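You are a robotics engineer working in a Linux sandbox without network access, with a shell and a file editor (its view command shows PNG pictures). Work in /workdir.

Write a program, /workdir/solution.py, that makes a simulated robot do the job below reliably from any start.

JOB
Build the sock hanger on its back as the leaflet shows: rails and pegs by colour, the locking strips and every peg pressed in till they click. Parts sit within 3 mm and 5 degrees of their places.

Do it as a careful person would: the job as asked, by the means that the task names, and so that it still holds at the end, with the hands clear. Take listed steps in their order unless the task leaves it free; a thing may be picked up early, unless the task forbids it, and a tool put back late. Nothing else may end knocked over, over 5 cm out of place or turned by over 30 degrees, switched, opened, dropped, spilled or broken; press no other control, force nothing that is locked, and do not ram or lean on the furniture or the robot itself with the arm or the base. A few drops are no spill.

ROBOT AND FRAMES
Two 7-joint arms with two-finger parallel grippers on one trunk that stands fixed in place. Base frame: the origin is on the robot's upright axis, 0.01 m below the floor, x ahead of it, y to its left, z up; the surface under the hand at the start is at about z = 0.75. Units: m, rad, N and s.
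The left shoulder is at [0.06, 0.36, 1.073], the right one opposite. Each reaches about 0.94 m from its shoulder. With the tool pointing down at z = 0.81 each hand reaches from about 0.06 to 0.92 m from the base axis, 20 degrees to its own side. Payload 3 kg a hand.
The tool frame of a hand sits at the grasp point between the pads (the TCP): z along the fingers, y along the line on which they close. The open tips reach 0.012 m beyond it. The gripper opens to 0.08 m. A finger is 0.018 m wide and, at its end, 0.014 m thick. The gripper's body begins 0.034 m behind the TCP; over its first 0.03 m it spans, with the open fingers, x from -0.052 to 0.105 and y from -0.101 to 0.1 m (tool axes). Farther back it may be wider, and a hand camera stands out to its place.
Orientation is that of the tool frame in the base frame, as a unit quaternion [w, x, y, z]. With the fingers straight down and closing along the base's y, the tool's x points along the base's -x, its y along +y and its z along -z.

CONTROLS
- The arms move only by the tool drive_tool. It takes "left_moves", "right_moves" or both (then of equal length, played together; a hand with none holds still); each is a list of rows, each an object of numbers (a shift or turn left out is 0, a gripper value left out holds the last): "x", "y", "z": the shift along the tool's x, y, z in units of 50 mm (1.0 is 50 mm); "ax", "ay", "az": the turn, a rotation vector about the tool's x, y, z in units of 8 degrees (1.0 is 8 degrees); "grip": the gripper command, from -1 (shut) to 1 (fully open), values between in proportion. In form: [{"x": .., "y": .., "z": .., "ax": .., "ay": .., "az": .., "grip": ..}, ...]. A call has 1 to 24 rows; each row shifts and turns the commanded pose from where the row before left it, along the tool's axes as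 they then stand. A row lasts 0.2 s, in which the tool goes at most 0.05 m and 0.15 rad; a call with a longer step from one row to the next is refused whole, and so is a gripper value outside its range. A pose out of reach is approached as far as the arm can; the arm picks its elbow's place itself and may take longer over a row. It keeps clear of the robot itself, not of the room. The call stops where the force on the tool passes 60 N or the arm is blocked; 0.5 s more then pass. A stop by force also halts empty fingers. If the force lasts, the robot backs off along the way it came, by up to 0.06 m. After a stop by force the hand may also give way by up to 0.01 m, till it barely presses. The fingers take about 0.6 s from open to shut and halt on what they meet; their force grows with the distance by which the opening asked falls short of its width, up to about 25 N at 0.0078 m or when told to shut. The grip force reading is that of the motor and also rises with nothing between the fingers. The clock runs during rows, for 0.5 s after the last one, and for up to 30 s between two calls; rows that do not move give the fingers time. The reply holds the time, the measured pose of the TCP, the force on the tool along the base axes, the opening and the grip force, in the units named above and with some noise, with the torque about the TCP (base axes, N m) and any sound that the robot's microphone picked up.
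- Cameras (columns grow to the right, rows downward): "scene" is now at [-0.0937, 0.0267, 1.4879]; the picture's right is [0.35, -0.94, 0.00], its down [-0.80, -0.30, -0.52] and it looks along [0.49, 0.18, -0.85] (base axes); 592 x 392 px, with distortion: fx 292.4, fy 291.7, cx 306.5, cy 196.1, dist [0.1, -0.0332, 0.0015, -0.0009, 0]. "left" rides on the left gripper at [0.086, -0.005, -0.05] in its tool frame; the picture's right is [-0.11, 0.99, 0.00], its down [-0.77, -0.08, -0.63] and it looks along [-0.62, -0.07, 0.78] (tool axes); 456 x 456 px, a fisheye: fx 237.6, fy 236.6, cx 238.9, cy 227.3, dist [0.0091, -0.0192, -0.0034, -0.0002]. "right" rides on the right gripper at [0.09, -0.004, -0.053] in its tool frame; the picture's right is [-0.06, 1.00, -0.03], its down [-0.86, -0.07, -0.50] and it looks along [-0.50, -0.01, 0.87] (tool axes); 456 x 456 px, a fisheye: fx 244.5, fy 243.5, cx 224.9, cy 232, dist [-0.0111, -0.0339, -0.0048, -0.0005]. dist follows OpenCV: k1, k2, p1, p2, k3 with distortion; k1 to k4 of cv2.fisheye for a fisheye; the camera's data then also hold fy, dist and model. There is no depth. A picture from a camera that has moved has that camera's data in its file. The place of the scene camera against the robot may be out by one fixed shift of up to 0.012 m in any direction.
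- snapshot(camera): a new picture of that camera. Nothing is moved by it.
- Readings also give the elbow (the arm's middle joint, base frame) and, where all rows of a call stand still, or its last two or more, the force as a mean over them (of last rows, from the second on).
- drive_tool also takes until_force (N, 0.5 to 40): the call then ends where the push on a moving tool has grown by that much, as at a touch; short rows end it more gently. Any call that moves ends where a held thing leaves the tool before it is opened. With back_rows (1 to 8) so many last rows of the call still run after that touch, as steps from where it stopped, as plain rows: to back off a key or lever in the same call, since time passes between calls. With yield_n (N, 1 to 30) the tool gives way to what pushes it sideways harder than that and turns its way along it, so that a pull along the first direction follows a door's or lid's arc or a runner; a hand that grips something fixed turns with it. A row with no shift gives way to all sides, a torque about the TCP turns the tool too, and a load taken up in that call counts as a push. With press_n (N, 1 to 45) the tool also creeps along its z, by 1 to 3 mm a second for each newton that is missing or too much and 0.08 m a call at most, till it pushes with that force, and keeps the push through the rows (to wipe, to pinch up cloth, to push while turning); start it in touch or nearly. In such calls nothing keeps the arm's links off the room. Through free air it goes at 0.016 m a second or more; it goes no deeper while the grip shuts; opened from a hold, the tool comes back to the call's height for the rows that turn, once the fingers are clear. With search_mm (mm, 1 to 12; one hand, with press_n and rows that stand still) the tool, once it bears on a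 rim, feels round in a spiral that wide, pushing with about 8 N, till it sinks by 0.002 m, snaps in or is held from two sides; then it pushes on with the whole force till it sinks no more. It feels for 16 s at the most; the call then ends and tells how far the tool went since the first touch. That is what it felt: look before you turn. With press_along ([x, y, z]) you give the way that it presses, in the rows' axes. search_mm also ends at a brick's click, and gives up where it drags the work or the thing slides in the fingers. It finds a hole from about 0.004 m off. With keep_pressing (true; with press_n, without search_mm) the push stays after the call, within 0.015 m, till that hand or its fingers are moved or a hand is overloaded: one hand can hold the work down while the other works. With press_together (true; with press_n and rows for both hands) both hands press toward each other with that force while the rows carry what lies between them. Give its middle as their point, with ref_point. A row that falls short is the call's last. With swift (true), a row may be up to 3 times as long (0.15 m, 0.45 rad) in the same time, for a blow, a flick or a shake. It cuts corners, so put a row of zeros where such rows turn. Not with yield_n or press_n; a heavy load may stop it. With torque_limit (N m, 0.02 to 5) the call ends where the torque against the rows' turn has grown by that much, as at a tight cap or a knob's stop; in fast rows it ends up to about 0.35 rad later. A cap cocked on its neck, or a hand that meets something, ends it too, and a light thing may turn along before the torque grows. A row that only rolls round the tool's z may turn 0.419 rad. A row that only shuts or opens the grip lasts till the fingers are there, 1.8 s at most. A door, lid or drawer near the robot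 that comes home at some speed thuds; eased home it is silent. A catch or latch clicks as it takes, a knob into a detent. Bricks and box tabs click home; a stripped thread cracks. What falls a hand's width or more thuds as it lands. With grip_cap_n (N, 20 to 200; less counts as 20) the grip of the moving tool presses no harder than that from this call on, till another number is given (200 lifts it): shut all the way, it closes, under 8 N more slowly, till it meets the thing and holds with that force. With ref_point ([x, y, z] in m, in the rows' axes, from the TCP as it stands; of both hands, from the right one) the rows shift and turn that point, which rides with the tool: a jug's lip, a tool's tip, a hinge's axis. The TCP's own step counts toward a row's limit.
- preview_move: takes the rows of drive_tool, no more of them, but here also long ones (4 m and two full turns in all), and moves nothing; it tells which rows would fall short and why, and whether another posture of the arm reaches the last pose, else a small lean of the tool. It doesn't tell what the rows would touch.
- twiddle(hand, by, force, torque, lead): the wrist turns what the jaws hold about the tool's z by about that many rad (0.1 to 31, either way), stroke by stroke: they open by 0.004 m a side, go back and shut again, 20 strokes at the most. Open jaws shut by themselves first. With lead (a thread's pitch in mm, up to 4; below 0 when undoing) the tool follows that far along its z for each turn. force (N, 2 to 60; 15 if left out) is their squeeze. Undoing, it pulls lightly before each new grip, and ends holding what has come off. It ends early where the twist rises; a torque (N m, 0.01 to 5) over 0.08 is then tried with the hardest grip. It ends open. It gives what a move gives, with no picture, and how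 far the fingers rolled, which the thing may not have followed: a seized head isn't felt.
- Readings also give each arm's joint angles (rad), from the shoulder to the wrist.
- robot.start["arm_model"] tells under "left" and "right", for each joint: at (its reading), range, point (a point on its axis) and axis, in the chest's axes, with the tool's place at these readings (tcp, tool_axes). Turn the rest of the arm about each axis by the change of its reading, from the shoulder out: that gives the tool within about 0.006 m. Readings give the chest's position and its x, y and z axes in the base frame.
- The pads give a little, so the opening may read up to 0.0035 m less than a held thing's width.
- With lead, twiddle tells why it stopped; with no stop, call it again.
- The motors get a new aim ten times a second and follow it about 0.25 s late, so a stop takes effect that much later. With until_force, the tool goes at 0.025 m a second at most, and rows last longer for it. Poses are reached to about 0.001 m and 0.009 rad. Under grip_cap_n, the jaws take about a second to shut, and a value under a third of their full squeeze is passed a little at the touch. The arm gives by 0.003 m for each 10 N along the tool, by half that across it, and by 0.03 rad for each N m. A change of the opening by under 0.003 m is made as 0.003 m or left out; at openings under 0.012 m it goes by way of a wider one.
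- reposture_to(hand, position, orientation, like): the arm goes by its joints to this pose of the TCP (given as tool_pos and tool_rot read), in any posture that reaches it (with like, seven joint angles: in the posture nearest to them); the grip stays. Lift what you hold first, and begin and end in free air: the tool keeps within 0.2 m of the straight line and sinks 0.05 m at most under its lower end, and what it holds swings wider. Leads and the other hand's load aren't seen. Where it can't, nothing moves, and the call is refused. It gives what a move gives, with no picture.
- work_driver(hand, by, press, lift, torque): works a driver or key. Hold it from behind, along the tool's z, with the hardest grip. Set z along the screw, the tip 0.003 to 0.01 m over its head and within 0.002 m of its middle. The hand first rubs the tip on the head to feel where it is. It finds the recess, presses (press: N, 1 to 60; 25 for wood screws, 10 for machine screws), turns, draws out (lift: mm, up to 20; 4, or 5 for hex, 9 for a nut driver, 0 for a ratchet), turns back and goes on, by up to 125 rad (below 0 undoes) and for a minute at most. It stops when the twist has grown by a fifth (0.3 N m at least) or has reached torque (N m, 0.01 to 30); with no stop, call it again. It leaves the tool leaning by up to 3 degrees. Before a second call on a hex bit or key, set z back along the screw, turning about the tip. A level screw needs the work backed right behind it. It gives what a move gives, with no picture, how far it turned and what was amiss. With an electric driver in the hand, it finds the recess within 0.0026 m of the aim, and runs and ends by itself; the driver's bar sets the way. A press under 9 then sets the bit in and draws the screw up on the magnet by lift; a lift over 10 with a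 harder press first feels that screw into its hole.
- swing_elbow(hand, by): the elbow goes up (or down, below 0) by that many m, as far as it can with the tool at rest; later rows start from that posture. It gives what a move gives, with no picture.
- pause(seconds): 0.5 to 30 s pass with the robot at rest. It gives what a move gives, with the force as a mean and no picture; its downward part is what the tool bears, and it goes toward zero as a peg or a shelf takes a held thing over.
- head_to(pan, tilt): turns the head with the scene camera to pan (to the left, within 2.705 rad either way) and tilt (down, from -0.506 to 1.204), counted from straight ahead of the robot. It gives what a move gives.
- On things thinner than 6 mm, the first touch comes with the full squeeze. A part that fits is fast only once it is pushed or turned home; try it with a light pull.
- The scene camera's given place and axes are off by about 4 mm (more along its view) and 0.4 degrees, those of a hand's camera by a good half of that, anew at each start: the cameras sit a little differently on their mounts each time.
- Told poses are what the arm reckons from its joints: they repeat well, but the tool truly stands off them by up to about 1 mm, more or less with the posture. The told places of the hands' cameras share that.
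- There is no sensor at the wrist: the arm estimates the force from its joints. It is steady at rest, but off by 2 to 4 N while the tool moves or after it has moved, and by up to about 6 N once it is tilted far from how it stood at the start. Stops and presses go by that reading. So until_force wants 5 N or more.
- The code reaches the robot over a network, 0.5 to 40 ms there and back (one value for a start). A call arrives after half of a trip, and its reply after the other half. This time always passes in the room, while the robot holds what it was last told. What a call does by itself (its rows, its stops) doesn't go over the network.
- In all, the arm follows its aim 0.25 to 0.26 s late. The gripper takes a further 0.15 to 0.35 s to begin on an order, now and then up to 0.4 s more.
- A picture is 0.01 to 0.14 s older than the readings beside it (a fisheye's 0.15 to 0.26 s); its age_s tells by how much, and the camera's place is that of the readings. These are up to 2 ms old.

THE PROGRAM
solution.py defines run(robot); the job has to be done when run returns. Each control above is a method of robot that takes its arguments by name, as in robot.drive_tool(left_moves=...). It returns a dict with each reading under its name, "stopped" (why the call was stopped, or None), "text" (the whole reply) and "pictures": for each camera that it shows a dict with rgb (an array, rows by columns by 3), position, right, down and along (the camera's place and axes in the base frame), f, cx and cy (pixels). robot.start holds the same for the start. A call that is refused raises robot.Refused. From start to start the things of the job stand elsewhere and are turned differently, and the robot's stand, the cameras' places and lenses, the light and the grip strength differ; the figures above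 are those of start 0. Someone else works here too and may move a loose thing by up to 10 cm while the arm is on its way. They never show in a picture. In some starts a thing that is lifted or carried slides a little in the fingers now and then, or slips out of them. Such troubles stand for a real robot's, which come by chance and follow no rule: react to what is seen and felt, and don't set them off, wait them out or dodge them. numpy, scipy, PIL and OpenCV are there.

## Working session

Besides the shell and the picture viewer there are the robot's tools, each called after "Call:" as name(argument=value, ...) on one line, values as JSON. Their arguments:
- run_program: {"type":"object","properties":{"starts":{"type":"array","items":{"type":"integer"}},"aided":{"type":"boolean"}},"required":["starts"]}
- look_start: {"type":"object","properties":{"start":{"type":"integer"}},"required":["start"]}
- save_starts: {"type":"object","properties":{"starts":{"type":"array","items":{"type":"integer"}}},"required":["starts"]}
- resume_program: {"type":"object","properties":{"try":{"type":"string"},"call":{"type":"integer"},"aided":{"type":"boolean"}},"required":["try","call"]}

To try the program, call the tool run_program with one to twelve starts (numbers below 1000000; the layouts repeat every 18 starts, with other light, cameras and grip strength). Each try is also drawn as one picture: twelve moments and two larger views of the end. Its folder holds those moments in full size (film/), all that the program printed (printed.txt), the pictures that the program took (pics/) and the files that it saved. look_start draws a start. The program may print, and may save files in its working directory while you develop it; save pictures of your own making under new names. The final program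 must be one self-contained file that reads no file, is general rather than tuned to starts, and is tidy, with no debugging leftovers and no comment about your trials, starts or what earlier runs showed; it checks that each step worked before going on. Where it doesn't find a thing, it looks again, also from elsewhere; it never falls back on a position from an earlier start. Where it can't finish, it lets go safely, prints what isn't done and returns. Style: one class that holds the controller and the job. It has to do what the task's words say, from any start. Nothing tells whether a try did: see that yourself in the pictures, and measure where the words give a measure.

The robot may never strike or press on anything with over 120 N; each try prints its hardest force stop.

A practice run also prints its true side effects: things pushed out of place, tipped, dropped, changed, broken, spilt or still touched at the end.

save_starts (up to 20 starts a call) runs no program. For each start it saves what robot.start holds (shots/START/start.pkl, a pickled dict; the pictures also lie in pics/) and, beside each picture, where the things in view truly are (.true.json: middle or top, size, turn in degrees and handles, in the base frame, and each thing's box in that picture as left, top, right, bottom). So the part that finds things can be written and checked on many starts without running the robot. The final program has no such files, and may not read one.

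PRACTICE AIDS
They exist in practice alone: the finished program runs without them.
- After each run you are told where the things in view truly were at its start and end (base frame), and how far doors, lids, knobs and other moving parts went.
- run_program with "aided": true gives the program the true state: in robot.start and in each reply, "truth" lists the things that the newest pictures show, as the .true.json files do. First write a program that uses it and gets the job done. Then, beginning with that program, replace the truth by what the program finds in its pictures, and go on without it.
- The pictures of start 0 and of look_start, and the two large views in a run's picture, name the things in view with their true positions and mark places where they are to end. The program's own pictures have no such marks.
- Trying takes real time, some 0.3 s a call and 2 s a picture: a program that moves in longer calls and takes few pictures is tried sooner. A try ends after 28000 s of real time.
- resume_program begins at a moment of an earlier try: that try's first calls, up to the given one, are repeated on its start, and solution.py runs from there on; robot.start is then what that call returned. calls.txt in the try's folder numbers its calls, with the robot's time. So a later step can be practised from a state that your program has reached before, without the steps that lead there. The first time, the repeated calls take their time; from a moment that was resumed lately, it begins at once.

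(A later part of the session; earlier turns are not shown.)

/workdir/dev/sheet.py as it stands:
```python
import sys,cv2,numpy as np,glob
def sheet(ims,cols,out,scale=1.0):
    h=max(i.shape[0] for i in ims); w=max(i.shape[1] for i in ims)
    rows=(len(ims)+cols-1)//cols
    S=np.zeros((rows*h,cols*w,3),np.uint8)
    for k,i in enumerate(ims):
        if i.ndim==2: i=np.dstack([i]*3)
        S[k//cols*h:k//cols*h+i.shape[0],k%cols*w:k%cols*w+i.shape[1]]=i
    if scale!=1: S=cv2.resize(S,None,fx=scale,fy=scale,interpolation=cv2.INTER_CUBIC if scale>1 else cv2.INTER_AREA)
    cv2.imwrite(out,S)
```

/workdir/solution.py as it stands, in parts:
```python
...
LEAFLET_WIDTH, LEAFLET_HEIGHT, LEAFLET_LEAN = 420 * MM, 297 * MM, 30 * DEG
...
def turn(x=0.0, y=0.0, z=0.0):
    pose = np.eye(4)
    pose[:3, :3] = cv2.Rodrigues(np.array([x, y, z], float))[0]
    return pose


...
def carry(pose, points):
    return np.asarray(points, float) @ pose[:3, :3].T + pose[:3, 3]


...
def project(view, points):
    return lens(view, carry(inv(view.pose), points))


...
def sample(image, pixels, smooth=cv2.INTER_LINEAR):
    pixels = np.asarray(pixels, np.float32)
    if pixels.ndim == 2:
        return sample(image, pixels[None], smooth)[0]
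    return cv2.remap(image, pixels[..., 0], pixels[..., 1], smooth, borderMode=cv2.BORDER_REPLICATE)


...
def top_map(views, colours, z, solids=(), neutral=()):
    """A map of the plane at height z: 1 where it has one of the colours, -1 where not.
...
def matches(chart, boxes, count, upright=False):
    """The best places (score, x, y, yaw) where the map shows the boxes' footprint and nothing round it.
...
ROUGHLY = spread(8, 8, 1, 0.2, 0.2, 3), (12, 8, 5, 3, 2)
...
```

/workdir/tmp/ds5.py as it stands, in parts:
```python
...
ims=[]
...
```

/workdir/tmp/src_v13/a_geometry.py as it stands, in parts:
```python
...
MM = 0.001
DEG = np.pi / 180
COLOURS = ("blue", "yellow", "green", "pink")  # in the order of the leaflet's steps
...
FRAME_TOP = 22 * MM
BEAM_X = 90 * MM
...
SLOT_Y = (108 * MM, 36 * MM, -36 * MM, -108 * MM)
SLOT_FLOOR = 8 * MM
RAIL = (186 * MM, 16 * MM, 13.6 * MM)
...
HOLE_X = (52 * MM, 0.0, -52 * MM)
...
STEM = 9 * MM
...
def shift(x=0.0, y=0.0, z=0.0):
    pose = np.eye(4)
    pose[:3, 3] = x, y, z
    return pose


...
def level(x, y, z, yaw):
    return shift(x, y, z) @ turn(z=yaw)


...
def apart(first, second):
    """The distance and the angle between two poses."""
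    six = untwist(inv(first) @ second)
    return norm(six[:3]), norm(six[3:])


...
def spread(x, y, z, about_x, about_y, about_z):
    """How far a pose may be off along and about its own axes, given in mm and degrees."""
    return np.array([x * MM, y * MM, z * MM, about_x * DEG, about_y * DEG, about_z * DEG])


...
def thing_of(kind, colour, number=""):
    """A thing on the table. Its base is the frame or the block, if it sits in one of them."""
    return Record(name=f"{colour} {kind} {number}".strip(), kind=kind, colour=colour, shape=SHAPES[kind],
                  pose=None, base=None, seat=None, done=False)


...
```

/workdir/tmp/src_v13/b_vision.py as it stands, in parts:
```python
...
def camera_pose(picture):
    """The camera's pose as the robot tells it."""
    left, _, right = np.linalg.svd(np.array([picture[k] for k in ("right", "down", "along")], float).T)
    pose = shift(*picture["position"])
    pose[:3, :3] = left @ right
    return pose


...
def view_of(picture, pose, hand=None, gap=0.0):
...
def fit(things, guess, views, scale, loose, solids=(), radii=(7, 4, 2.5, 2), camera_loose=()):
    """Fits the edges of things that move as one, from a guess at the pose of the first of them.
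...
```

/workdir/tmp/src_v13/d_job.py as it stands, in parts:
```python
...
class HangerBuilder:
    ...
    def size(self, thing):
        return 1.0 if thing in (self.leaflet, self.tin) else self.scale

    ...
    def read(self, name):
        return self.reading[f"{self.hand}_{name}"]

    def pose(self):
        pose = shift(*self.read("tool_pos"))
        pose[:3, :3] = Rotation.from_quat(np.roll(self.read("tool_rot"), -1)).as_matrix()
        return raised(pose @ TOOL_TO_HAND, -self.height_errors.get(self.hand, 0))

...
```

View /workdir/tmp/fin_057.png

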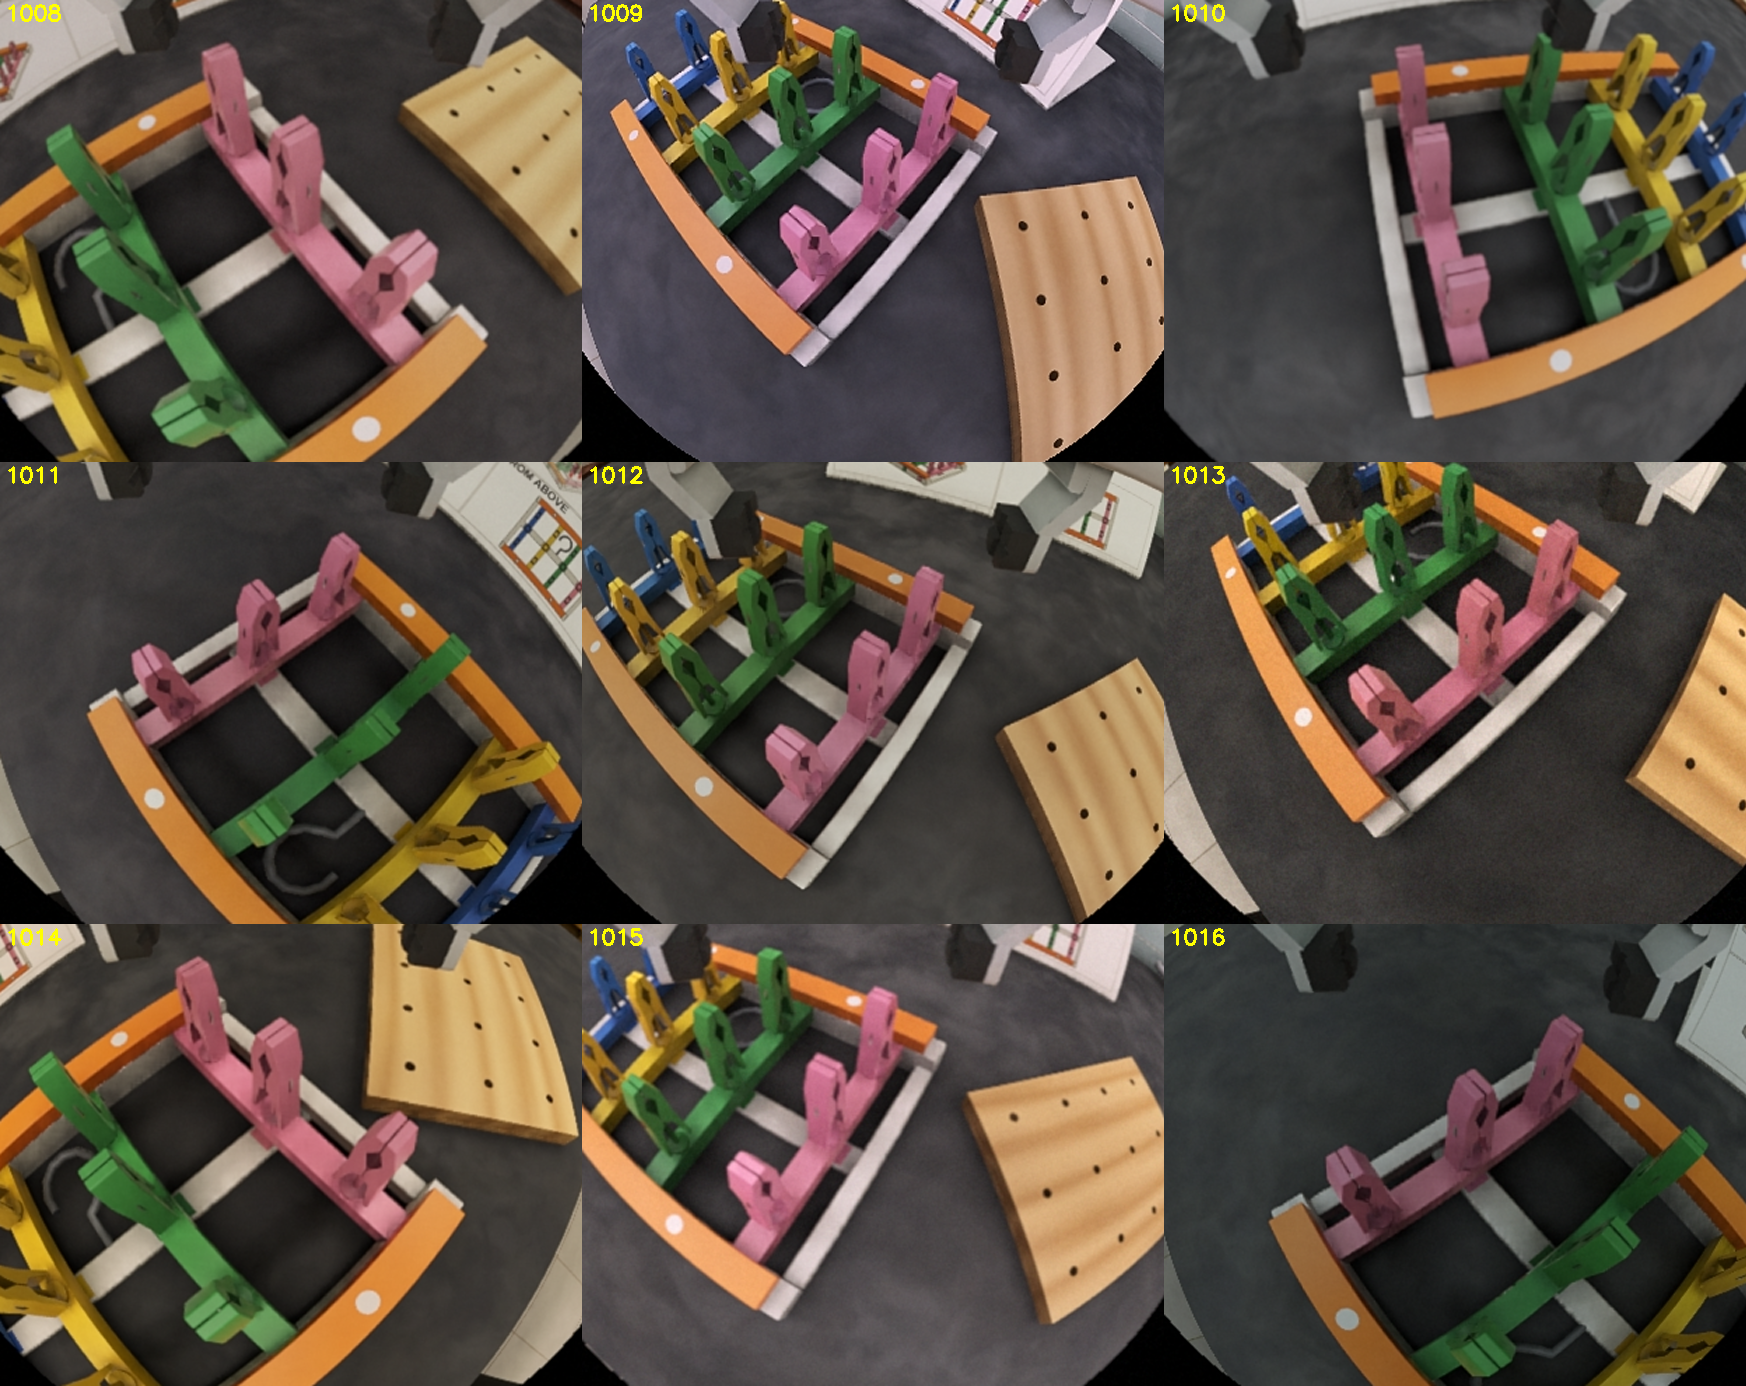

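View /workdir/tmp/fin_058.png

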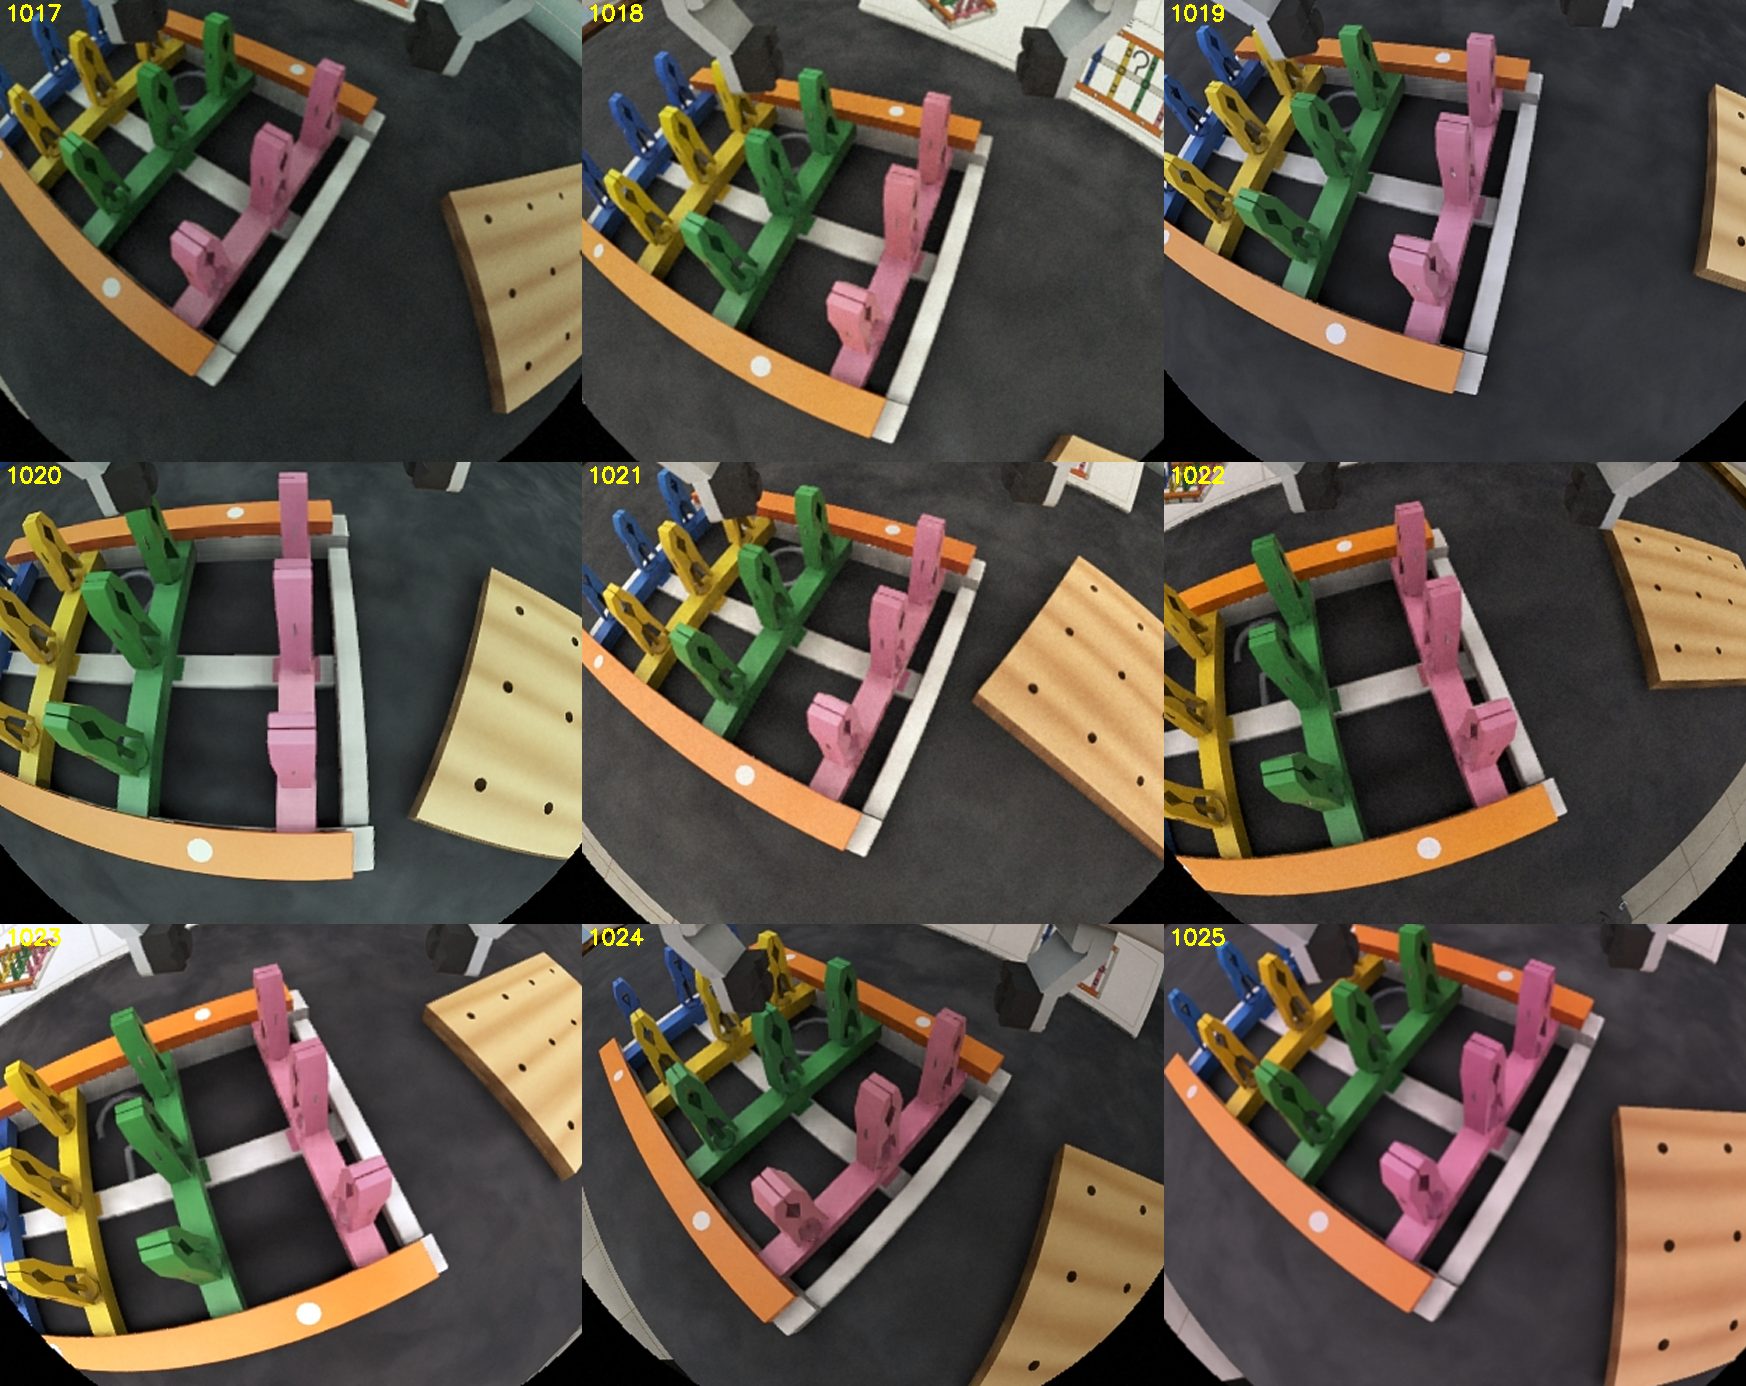

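```bash
cd /workdir && cat > tmp/fin2.py <<'EOF'
import glob,cv2,numpy as np,sys
rows=[]
for r,ns in (('057_start1010',(150,217,725,758)),('057_start1016',(187,)),('058_start1017',(76,)),('058_start1018',(80,208,500,520)),('058_start1020',(197,))):
    p=sorted(glob.glob('/workdir/runs/'+r+'/pics/*.png'),key=lambda f:int(f.split('/')[-1].split('_')[0]))
    num=[int(f.split('/')[-1].split('_')[0]) for f in p]
    for n in ns:
        i=num.index(n);ims=[]
        for k in (i-5,i-4,i-2):
            im=cv2.resize(cv2.imread(p[k])[::-1,::-1].copy(),(300,300),interpolation=cv2.INTER_AREA)
            cv2.putText(im,r[-4:]+' %d'%num[k],(5,20),0,.6,(0,255,255),2);ims.append(im)
        rows.append(np.hstack(ims))
rows.append(rows[0]*0)
cv2.imwrite('/workdir/tmp/a.png',np.vstack([np.hstack(rows[i:i+2]) for i in range(0,12,2)]))
EOF
python3 tmp/fin2.py
cat > tmp/fin3.py <<'EOF'
exec(open('/workdir/dev/vt.py').read())
from PIL import Image
T={1008:(.442,.27,.764,-76),1009:(.559,.069,.763,-82),1010:(.678,.148,.753,87),1011:(.47,-.005,.754,89),1012:(.509,-.146,.747,-107),1013:(.534,.101,.763,-97),1014:(.49,.118,.764,-84),1015:(.622,.176,.759,-83),1016:(.567,-.079,.753,79),1017:(.517,-.018,.761,-89),1018:(.592,.145,.745,-72),1019:(.57,.098,.746,-75),1020:(.661,.045,.757,-70),1021:(.566,.122,.743,-82),1022:(.623,.243,.761,-91),1023:(.591,.261,.751,-89),1024:(.477,.159,.762,-82),1025:(.505,-.004,.756,-93)}
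PK={1008:(.468,.158),1009:(.574,-.034),1010:(.684,.257),1011:(.471,.096),1012:(.479,-.246),1013:(.52,-.007),1014:(.502,.005),1015:(.634,.076),1016:(.587,.026),1017:(.518,-.121),1018:(.623,.047),1019:(.596,-.002),1020:(.701,-.063),1021:(.58,.022),1022:(.62,.134),1023:(.593,.155),1024:(.492,.046),1025:(.5,-.112)}
for s,(x,y,z,yaw) in T.items():
    r=glob.glob('/workdir/runs/05[78]_start%d'%s)[0]
    p=sorted(glob.glob(r+'/pics/*.png'),key=lambda f:int(f.split('/')[-1].split('_')[0]))[-3:]
    V=[]
    for f in p:
        d=json.load(open(f[:-3]+'json'));d['rgb']=np.array(Image.open(f).convert('RGB'));V.append(view_of(d,camera_pose(d)))
    k=np.hypot(PK[s][0]-x,PK[s][1]-y)/.108
    fr=thing_of('frame','white');fr.pose=level(x,y,z-.0135*k,(yaw+90)*DEG)
    def parts(fr,k):
        out=[]
        for bx in (BEAM_X,-BEAM_X):
            t=thing_of('strip','orange',bx);t.pose=fr.pose@level(bx*k,0,FRAME_TOP*k,np.pi/2);out.append(t)
        for c,sy in zip(COLOURS,SLOT_Y):
            t=thing_of('rail',c);t.pose=fr.pose@shift(0,sy*k,SLOT_FLOOR*k);out.append(t)
            for hx in HOLE_X:
                q=thing_of('peg',c,hx);q.pose=t.pose@shift(hx*k,0,(RAIL[2]-STEM)*k);out.append(q)
        return out
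    P=parts(fr,k)
    res=fit([fr]+P[2:],fr.pose,V,k,spread(2,2,2,.3,.3,1),[(t.pose,t.shape.boxes*k) for t in P[:2]],(8,5,3,2,2),np.r_[spread(1.6,1.6,3,.25,.25,.25),0.005])
    fr.pose,k=res.pose,res.scale
    for v in V: v.pose=v.pose@res.mount
    P=parts(fr,k);out=[]
    for t in P:
        if t.kind=='strip' or (t.kind=='peg' and t.colour=='pink'):
            q=fit([t],t.pose,V,k,spread(3,3,3,5,5,5),[(o.pose,o.shape.boxes*k) for o in P+[fr] if o is not t],(8,5,3,2,2))
            mid=shift(z=t.shape.size[2]*k/2);d,a=apart(t.pose@mid,q.pose@mid)
            out.append('%s %.1fmm %.1f° (%.2f)'%(t.kind,d/MM,a/DEG,q.share))
    print(s,'%.2f'%res.support,'; '.join(out))
EOF
python3 tmp/fin3.py
```

```text
1008 0.88 strip 0.3mm 2.8° (0.86); strip 0.4mm 1.8° (0.87); peg 1.3mm 1.2° (0.76); peg 1.1mm 1.5° (0.60); peg 2.0mm 1.3° (0.47)
1009 0.82 strip 1.0mm 2.2° (0.92); strip 0.3mm 1.8° (0.87); peg 1.1mm 1.3° (0.75); peg 0.8mm 2.0° (0.53); peg 2.2mm 0.7° (0.52)
1010 0.57 strip 0.5mm 2.3° (0.39); strip 0.3mm 3.0° (0.65); peg 5.1mm 18.0° (0.28); peg 3.1mm 11.9° (0.45); peg 2.2mm 1.2° (0.65)
1011 0.66 strip 0.6mm 1.3° (0.81); strip 0.3mm 2.5° (0.93); peg 1.7mm 2.2° (0.71); peg 0.9mm 0.5° (0.61); peg 0.7mm 1.5° (0.69)
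1012 0.66 strip 0.3mm 2.9° (0.89); strip 0.4mm 1.6° (0.86); peg 1.0mm 1.7° (0.76); peg 0.5mm 1.9° (0.55); peg 1.0mm 1.2° (0.51)
1013 0.69 strip 0.3mm 2.5° (0.89); strip 0.2mm 1.5° (0.90); peg 0.1mm 0.9° (0.72); peg 0.7mm 2.3° (0.60); peg 1.9mm 2.8° (0.65)
1014 0.81 strip 0.4mm 2.2° (0.93); strip 1.4mm 1.8° (0.88); peg 0.4mm 1.1° (0.72); peg 0.6mm 0.5° (0.51); peg 0.9mm 1.1° (0.60)
1015 0.77 strip 0.7mm 3.8° (0.87); strip 1.9mm 3.5° (0.84); peg 1.1mm 2.8° (0.68); peg 2.3mm 8.8° (0.50); peg 2.2mm 1.8° (0.46)
1016 0.41 strip 0.8mm 0.9° (0.88); strip 0.8mm 2.0° (0.93); peg 0.5mm 10.1° (0.44); peg 1.2mm 3.7° (0.47); peg 0.7mm 1.3° (0.62)
1017 0.61 strip 2.5mm 3.8° (0.90); strip 1.3mm 1.4° (0.79); peg 2.4mm 0.9° (0.76); peg 1.4mm 2.3° (0.53); peg 1.4mm 1.0° (0.49)
1018 0.50 strip 0.8mm 3.7° (0.94); strip 0.7mm 2.0° (0.77); peg 0.7mm 0.7° (0.75); peg 0.5mm 0.7° (0.54); peg 0.9mm 3.4° (0.55)
1019 0.73 strip 0.5mm 2.5° (0.96); strip 1.0mm 1.4° (0.80); peg 0.9mm 1.4° (0.77); peg 1.5mm 4.2° (0.56); peg 1.9mm 1.3° (0.48)
1020 0.52 strip 0.8mm 1.8° (0.69); strip 1.4mm 1.2° (0.51); peg 2.5mm 1.0° (0.71); peg 3.2mm 2.3° (0.50); peg 2.8mm 4.3° (0.35)
1021 0.49 strip 1.0mm 3.3° (0.91); strip 0.9mm 0.8° (0.83); peg 0.6mm 0.4° (0.74); peg 0.5mm 1.0° (0.52); peg 0.4mm 3.6° (0.61)
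1022 0.76 strip 1.4mm 2.3° (0.94); strip 0.8mm 1.1° (0.94); peg 0.3mm 1.5° (0.77); peg 1.1mm 1.0° (0.54); peg 0.4mm 1.8° (0.55)
1023 0.81 strip 0.5mm 2.7° (0.93); strip 0.6mm 1.6° (0.92); peg 0.6mm 0.3° (0.75); peg 0.9mm 2.5° (0.55); peg 1.0mm 3.9° (0.54)
1024 0.61 strip 0.4mm 2.4° (0.91); strip 0.9mm 0.6° (0.87); peg 1.0mm 1.1° (0.75); peg 0.8mm 0.4° (0.71); peg 0.5mm 0.6° (0.51)
1025 0.63 strip 0.4mm 3.2° (0.90); strip 0.9mm 0.7° (0.86); peg 1.3mm 0.4° (0.76); peg 0.6mm 0.5° (0.51); peg 1.1mm 1.7° (0.57)
```

View /workdir/tmp/a.png

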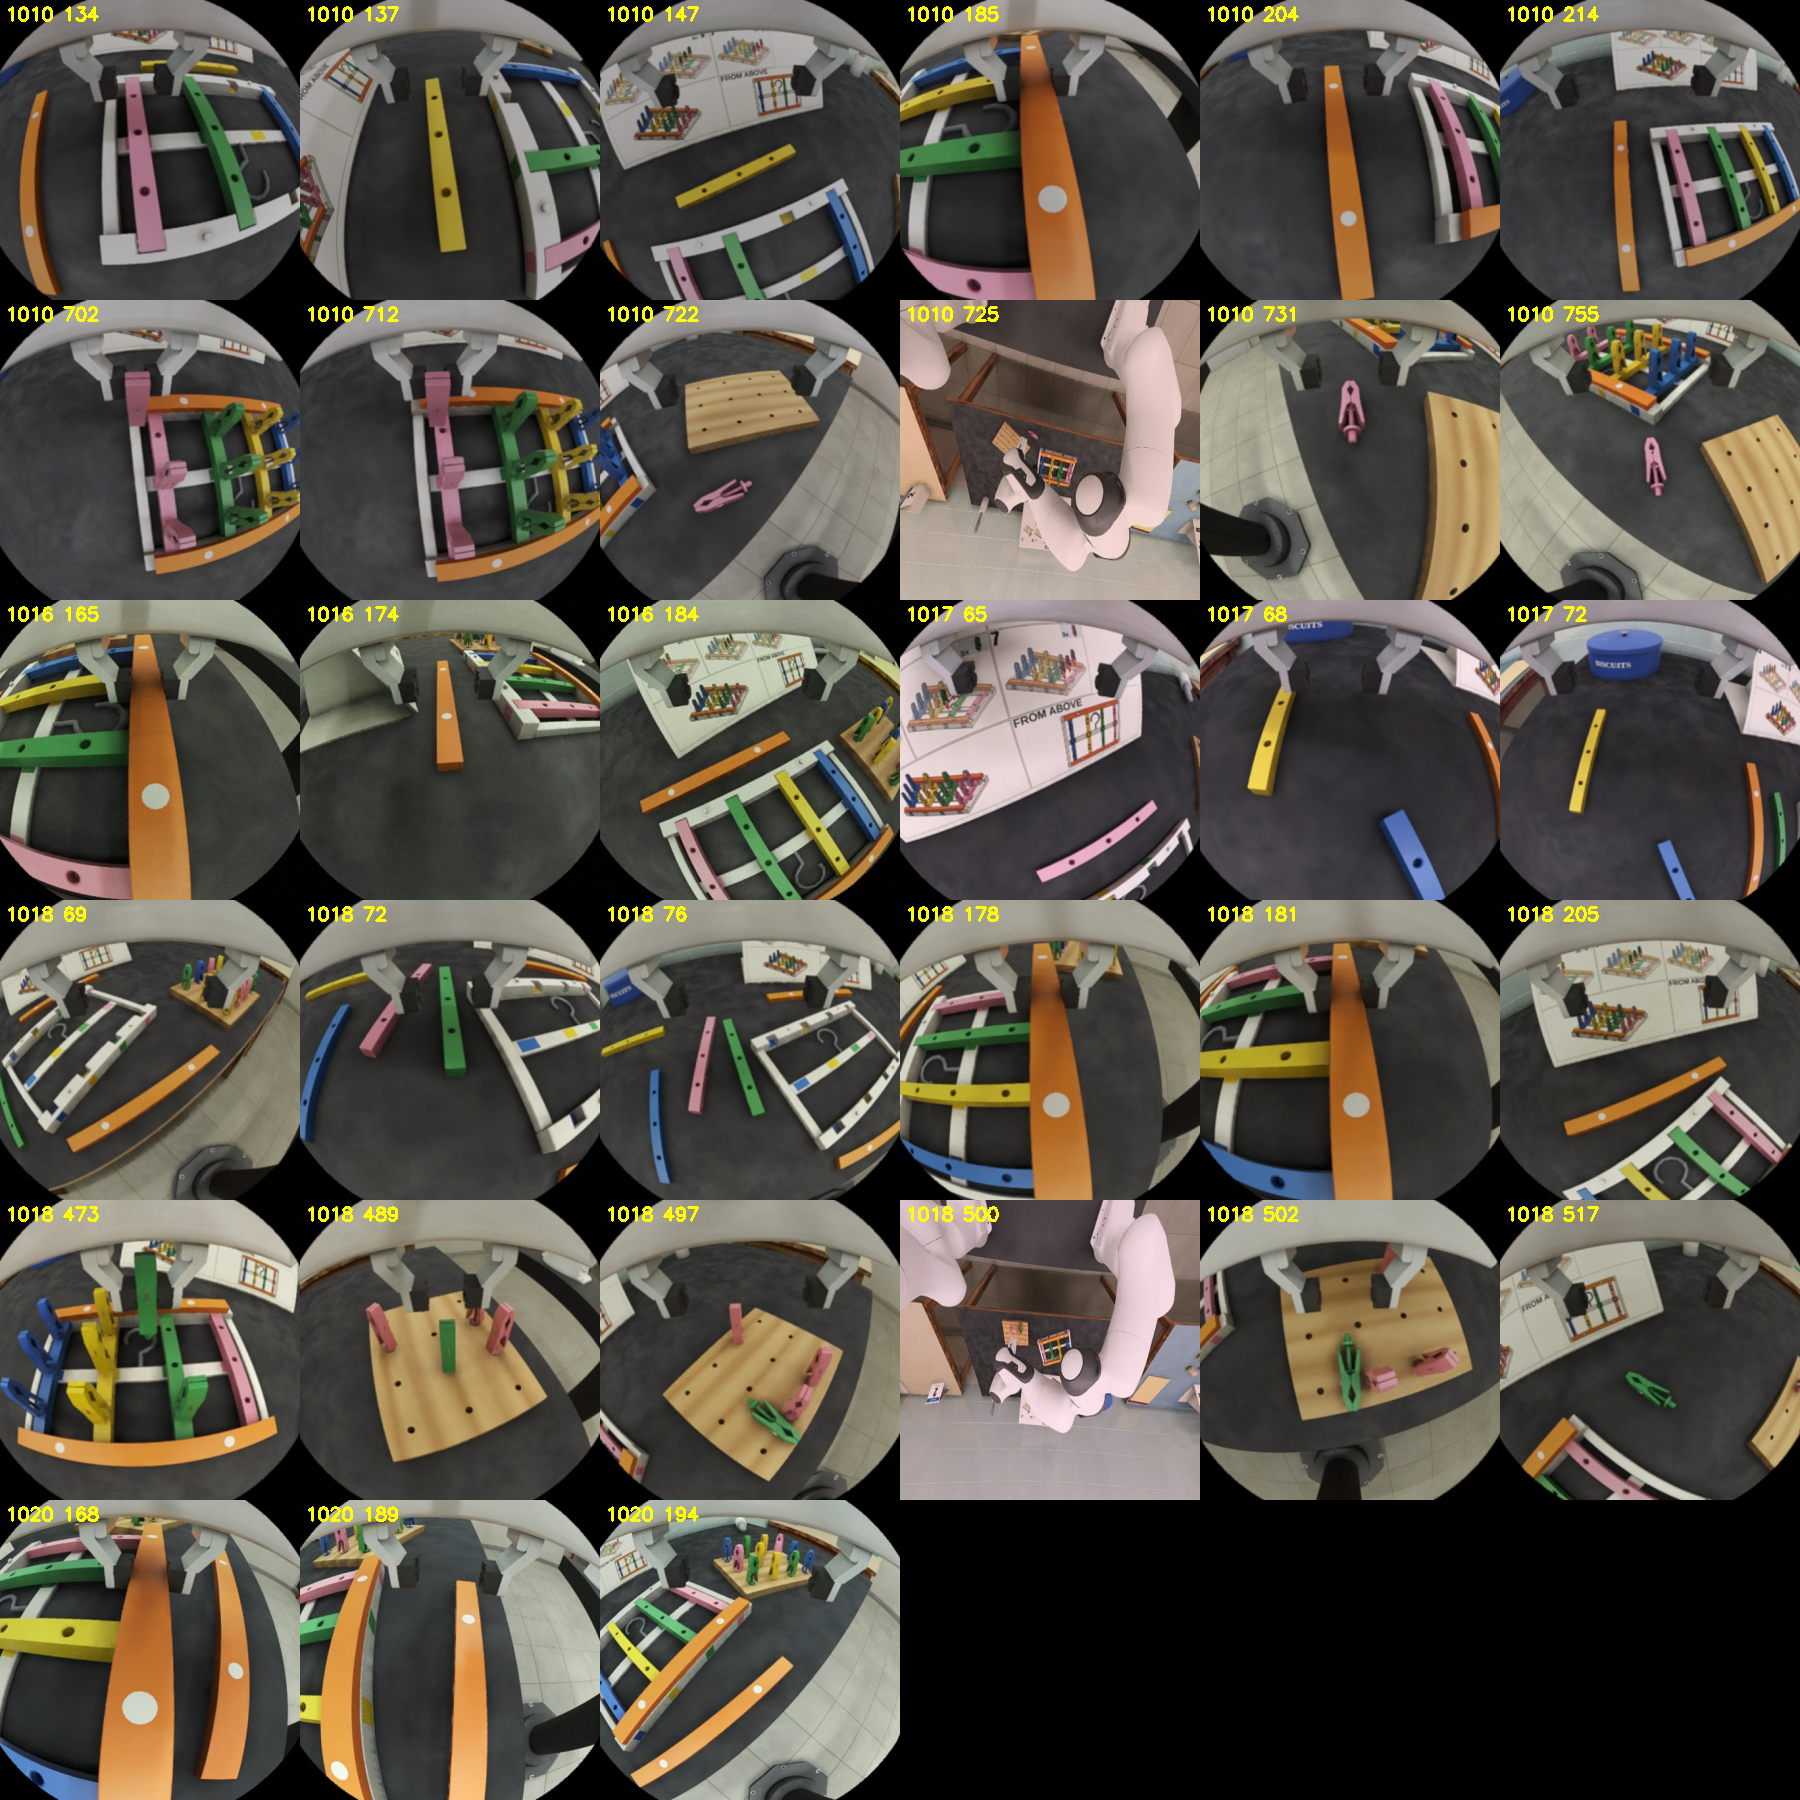

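```bash
cd /workdir && cat > tmp/fin4.py <<'EOF'
exec(open('/workdir/dev/vt.py').read())
from PIL import Image
exec([l for l in open('/workdir/tmp/fin3.py') if l.startswith('T=')][0])
ims=[]
for s,(x,y,z,yaw) in T.items():
    r=glob.glob('/workdir/runs/05[78]_start%d'%s)[0]
    p=sorted(glob.glob(r+'/pics/*.png'),key=lambda f:int(f.split('/')[-1].split('_')[0]))[:34]
    V=[]
    for f in p:
        d=json.load(open(f[:-3]+'json'));d['rgb']=np.array(Image.open(f).convert('RGB'));v=view_of(d,camera_pose(d));v.f=f;V.append(v)
    S=[v for v in V if 'scene' in v.f][1:4]
    L=thing_of('leaflet','white');table=z-.0135
    best=None
    for sc,a,b,c in matches(top_map(S,['white'],table),L.shape.boxes,4,True):
        q=fit([L],level(a,b,table,c),S,1,*ROUGHLY[:1],(),ROUGHLY[1])
        if best is None or q.share>best.share: best=q
    stand=best.pose@shift(z=4.5*MM)@turn(y=LEAFLET_LEAN-np.pi/2)
    g=np.array([(u,w,0) for u in np.linspace(.297,0,212) for w in np.linspace(.21,-.21,300)])
    v=S[0]
    im=sample(v.rgb,project(v,carry(stand,g)).reshape(212,300,2),cv2.INTER_CUBIC)
    im=np.clip(im[...,::-1],0,255).astype(np.uint8).copy()
    h=cv2.cvtColor(im,cv2.COLOR_BGR2HSV);h[...,1]=np.clip(h[...,1]*2.2,0,255);im=cv2.cvtColor(h,cv2.COLOR_HSV2BGR)
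    cv2.putText(im,str(s),(230,18),0,.6,(0,0,255),2);ims.append(im)
cv2.imwrite('/workdir/tmp/a.png',np.vstack([np.hstack(ims[i:i+6]) for i in range(0,18,6)]))
EOF
python3 tmp/fin4.py; cmp solution.py runs/058_start1025/solution.py && echo same
```

```text
same
```

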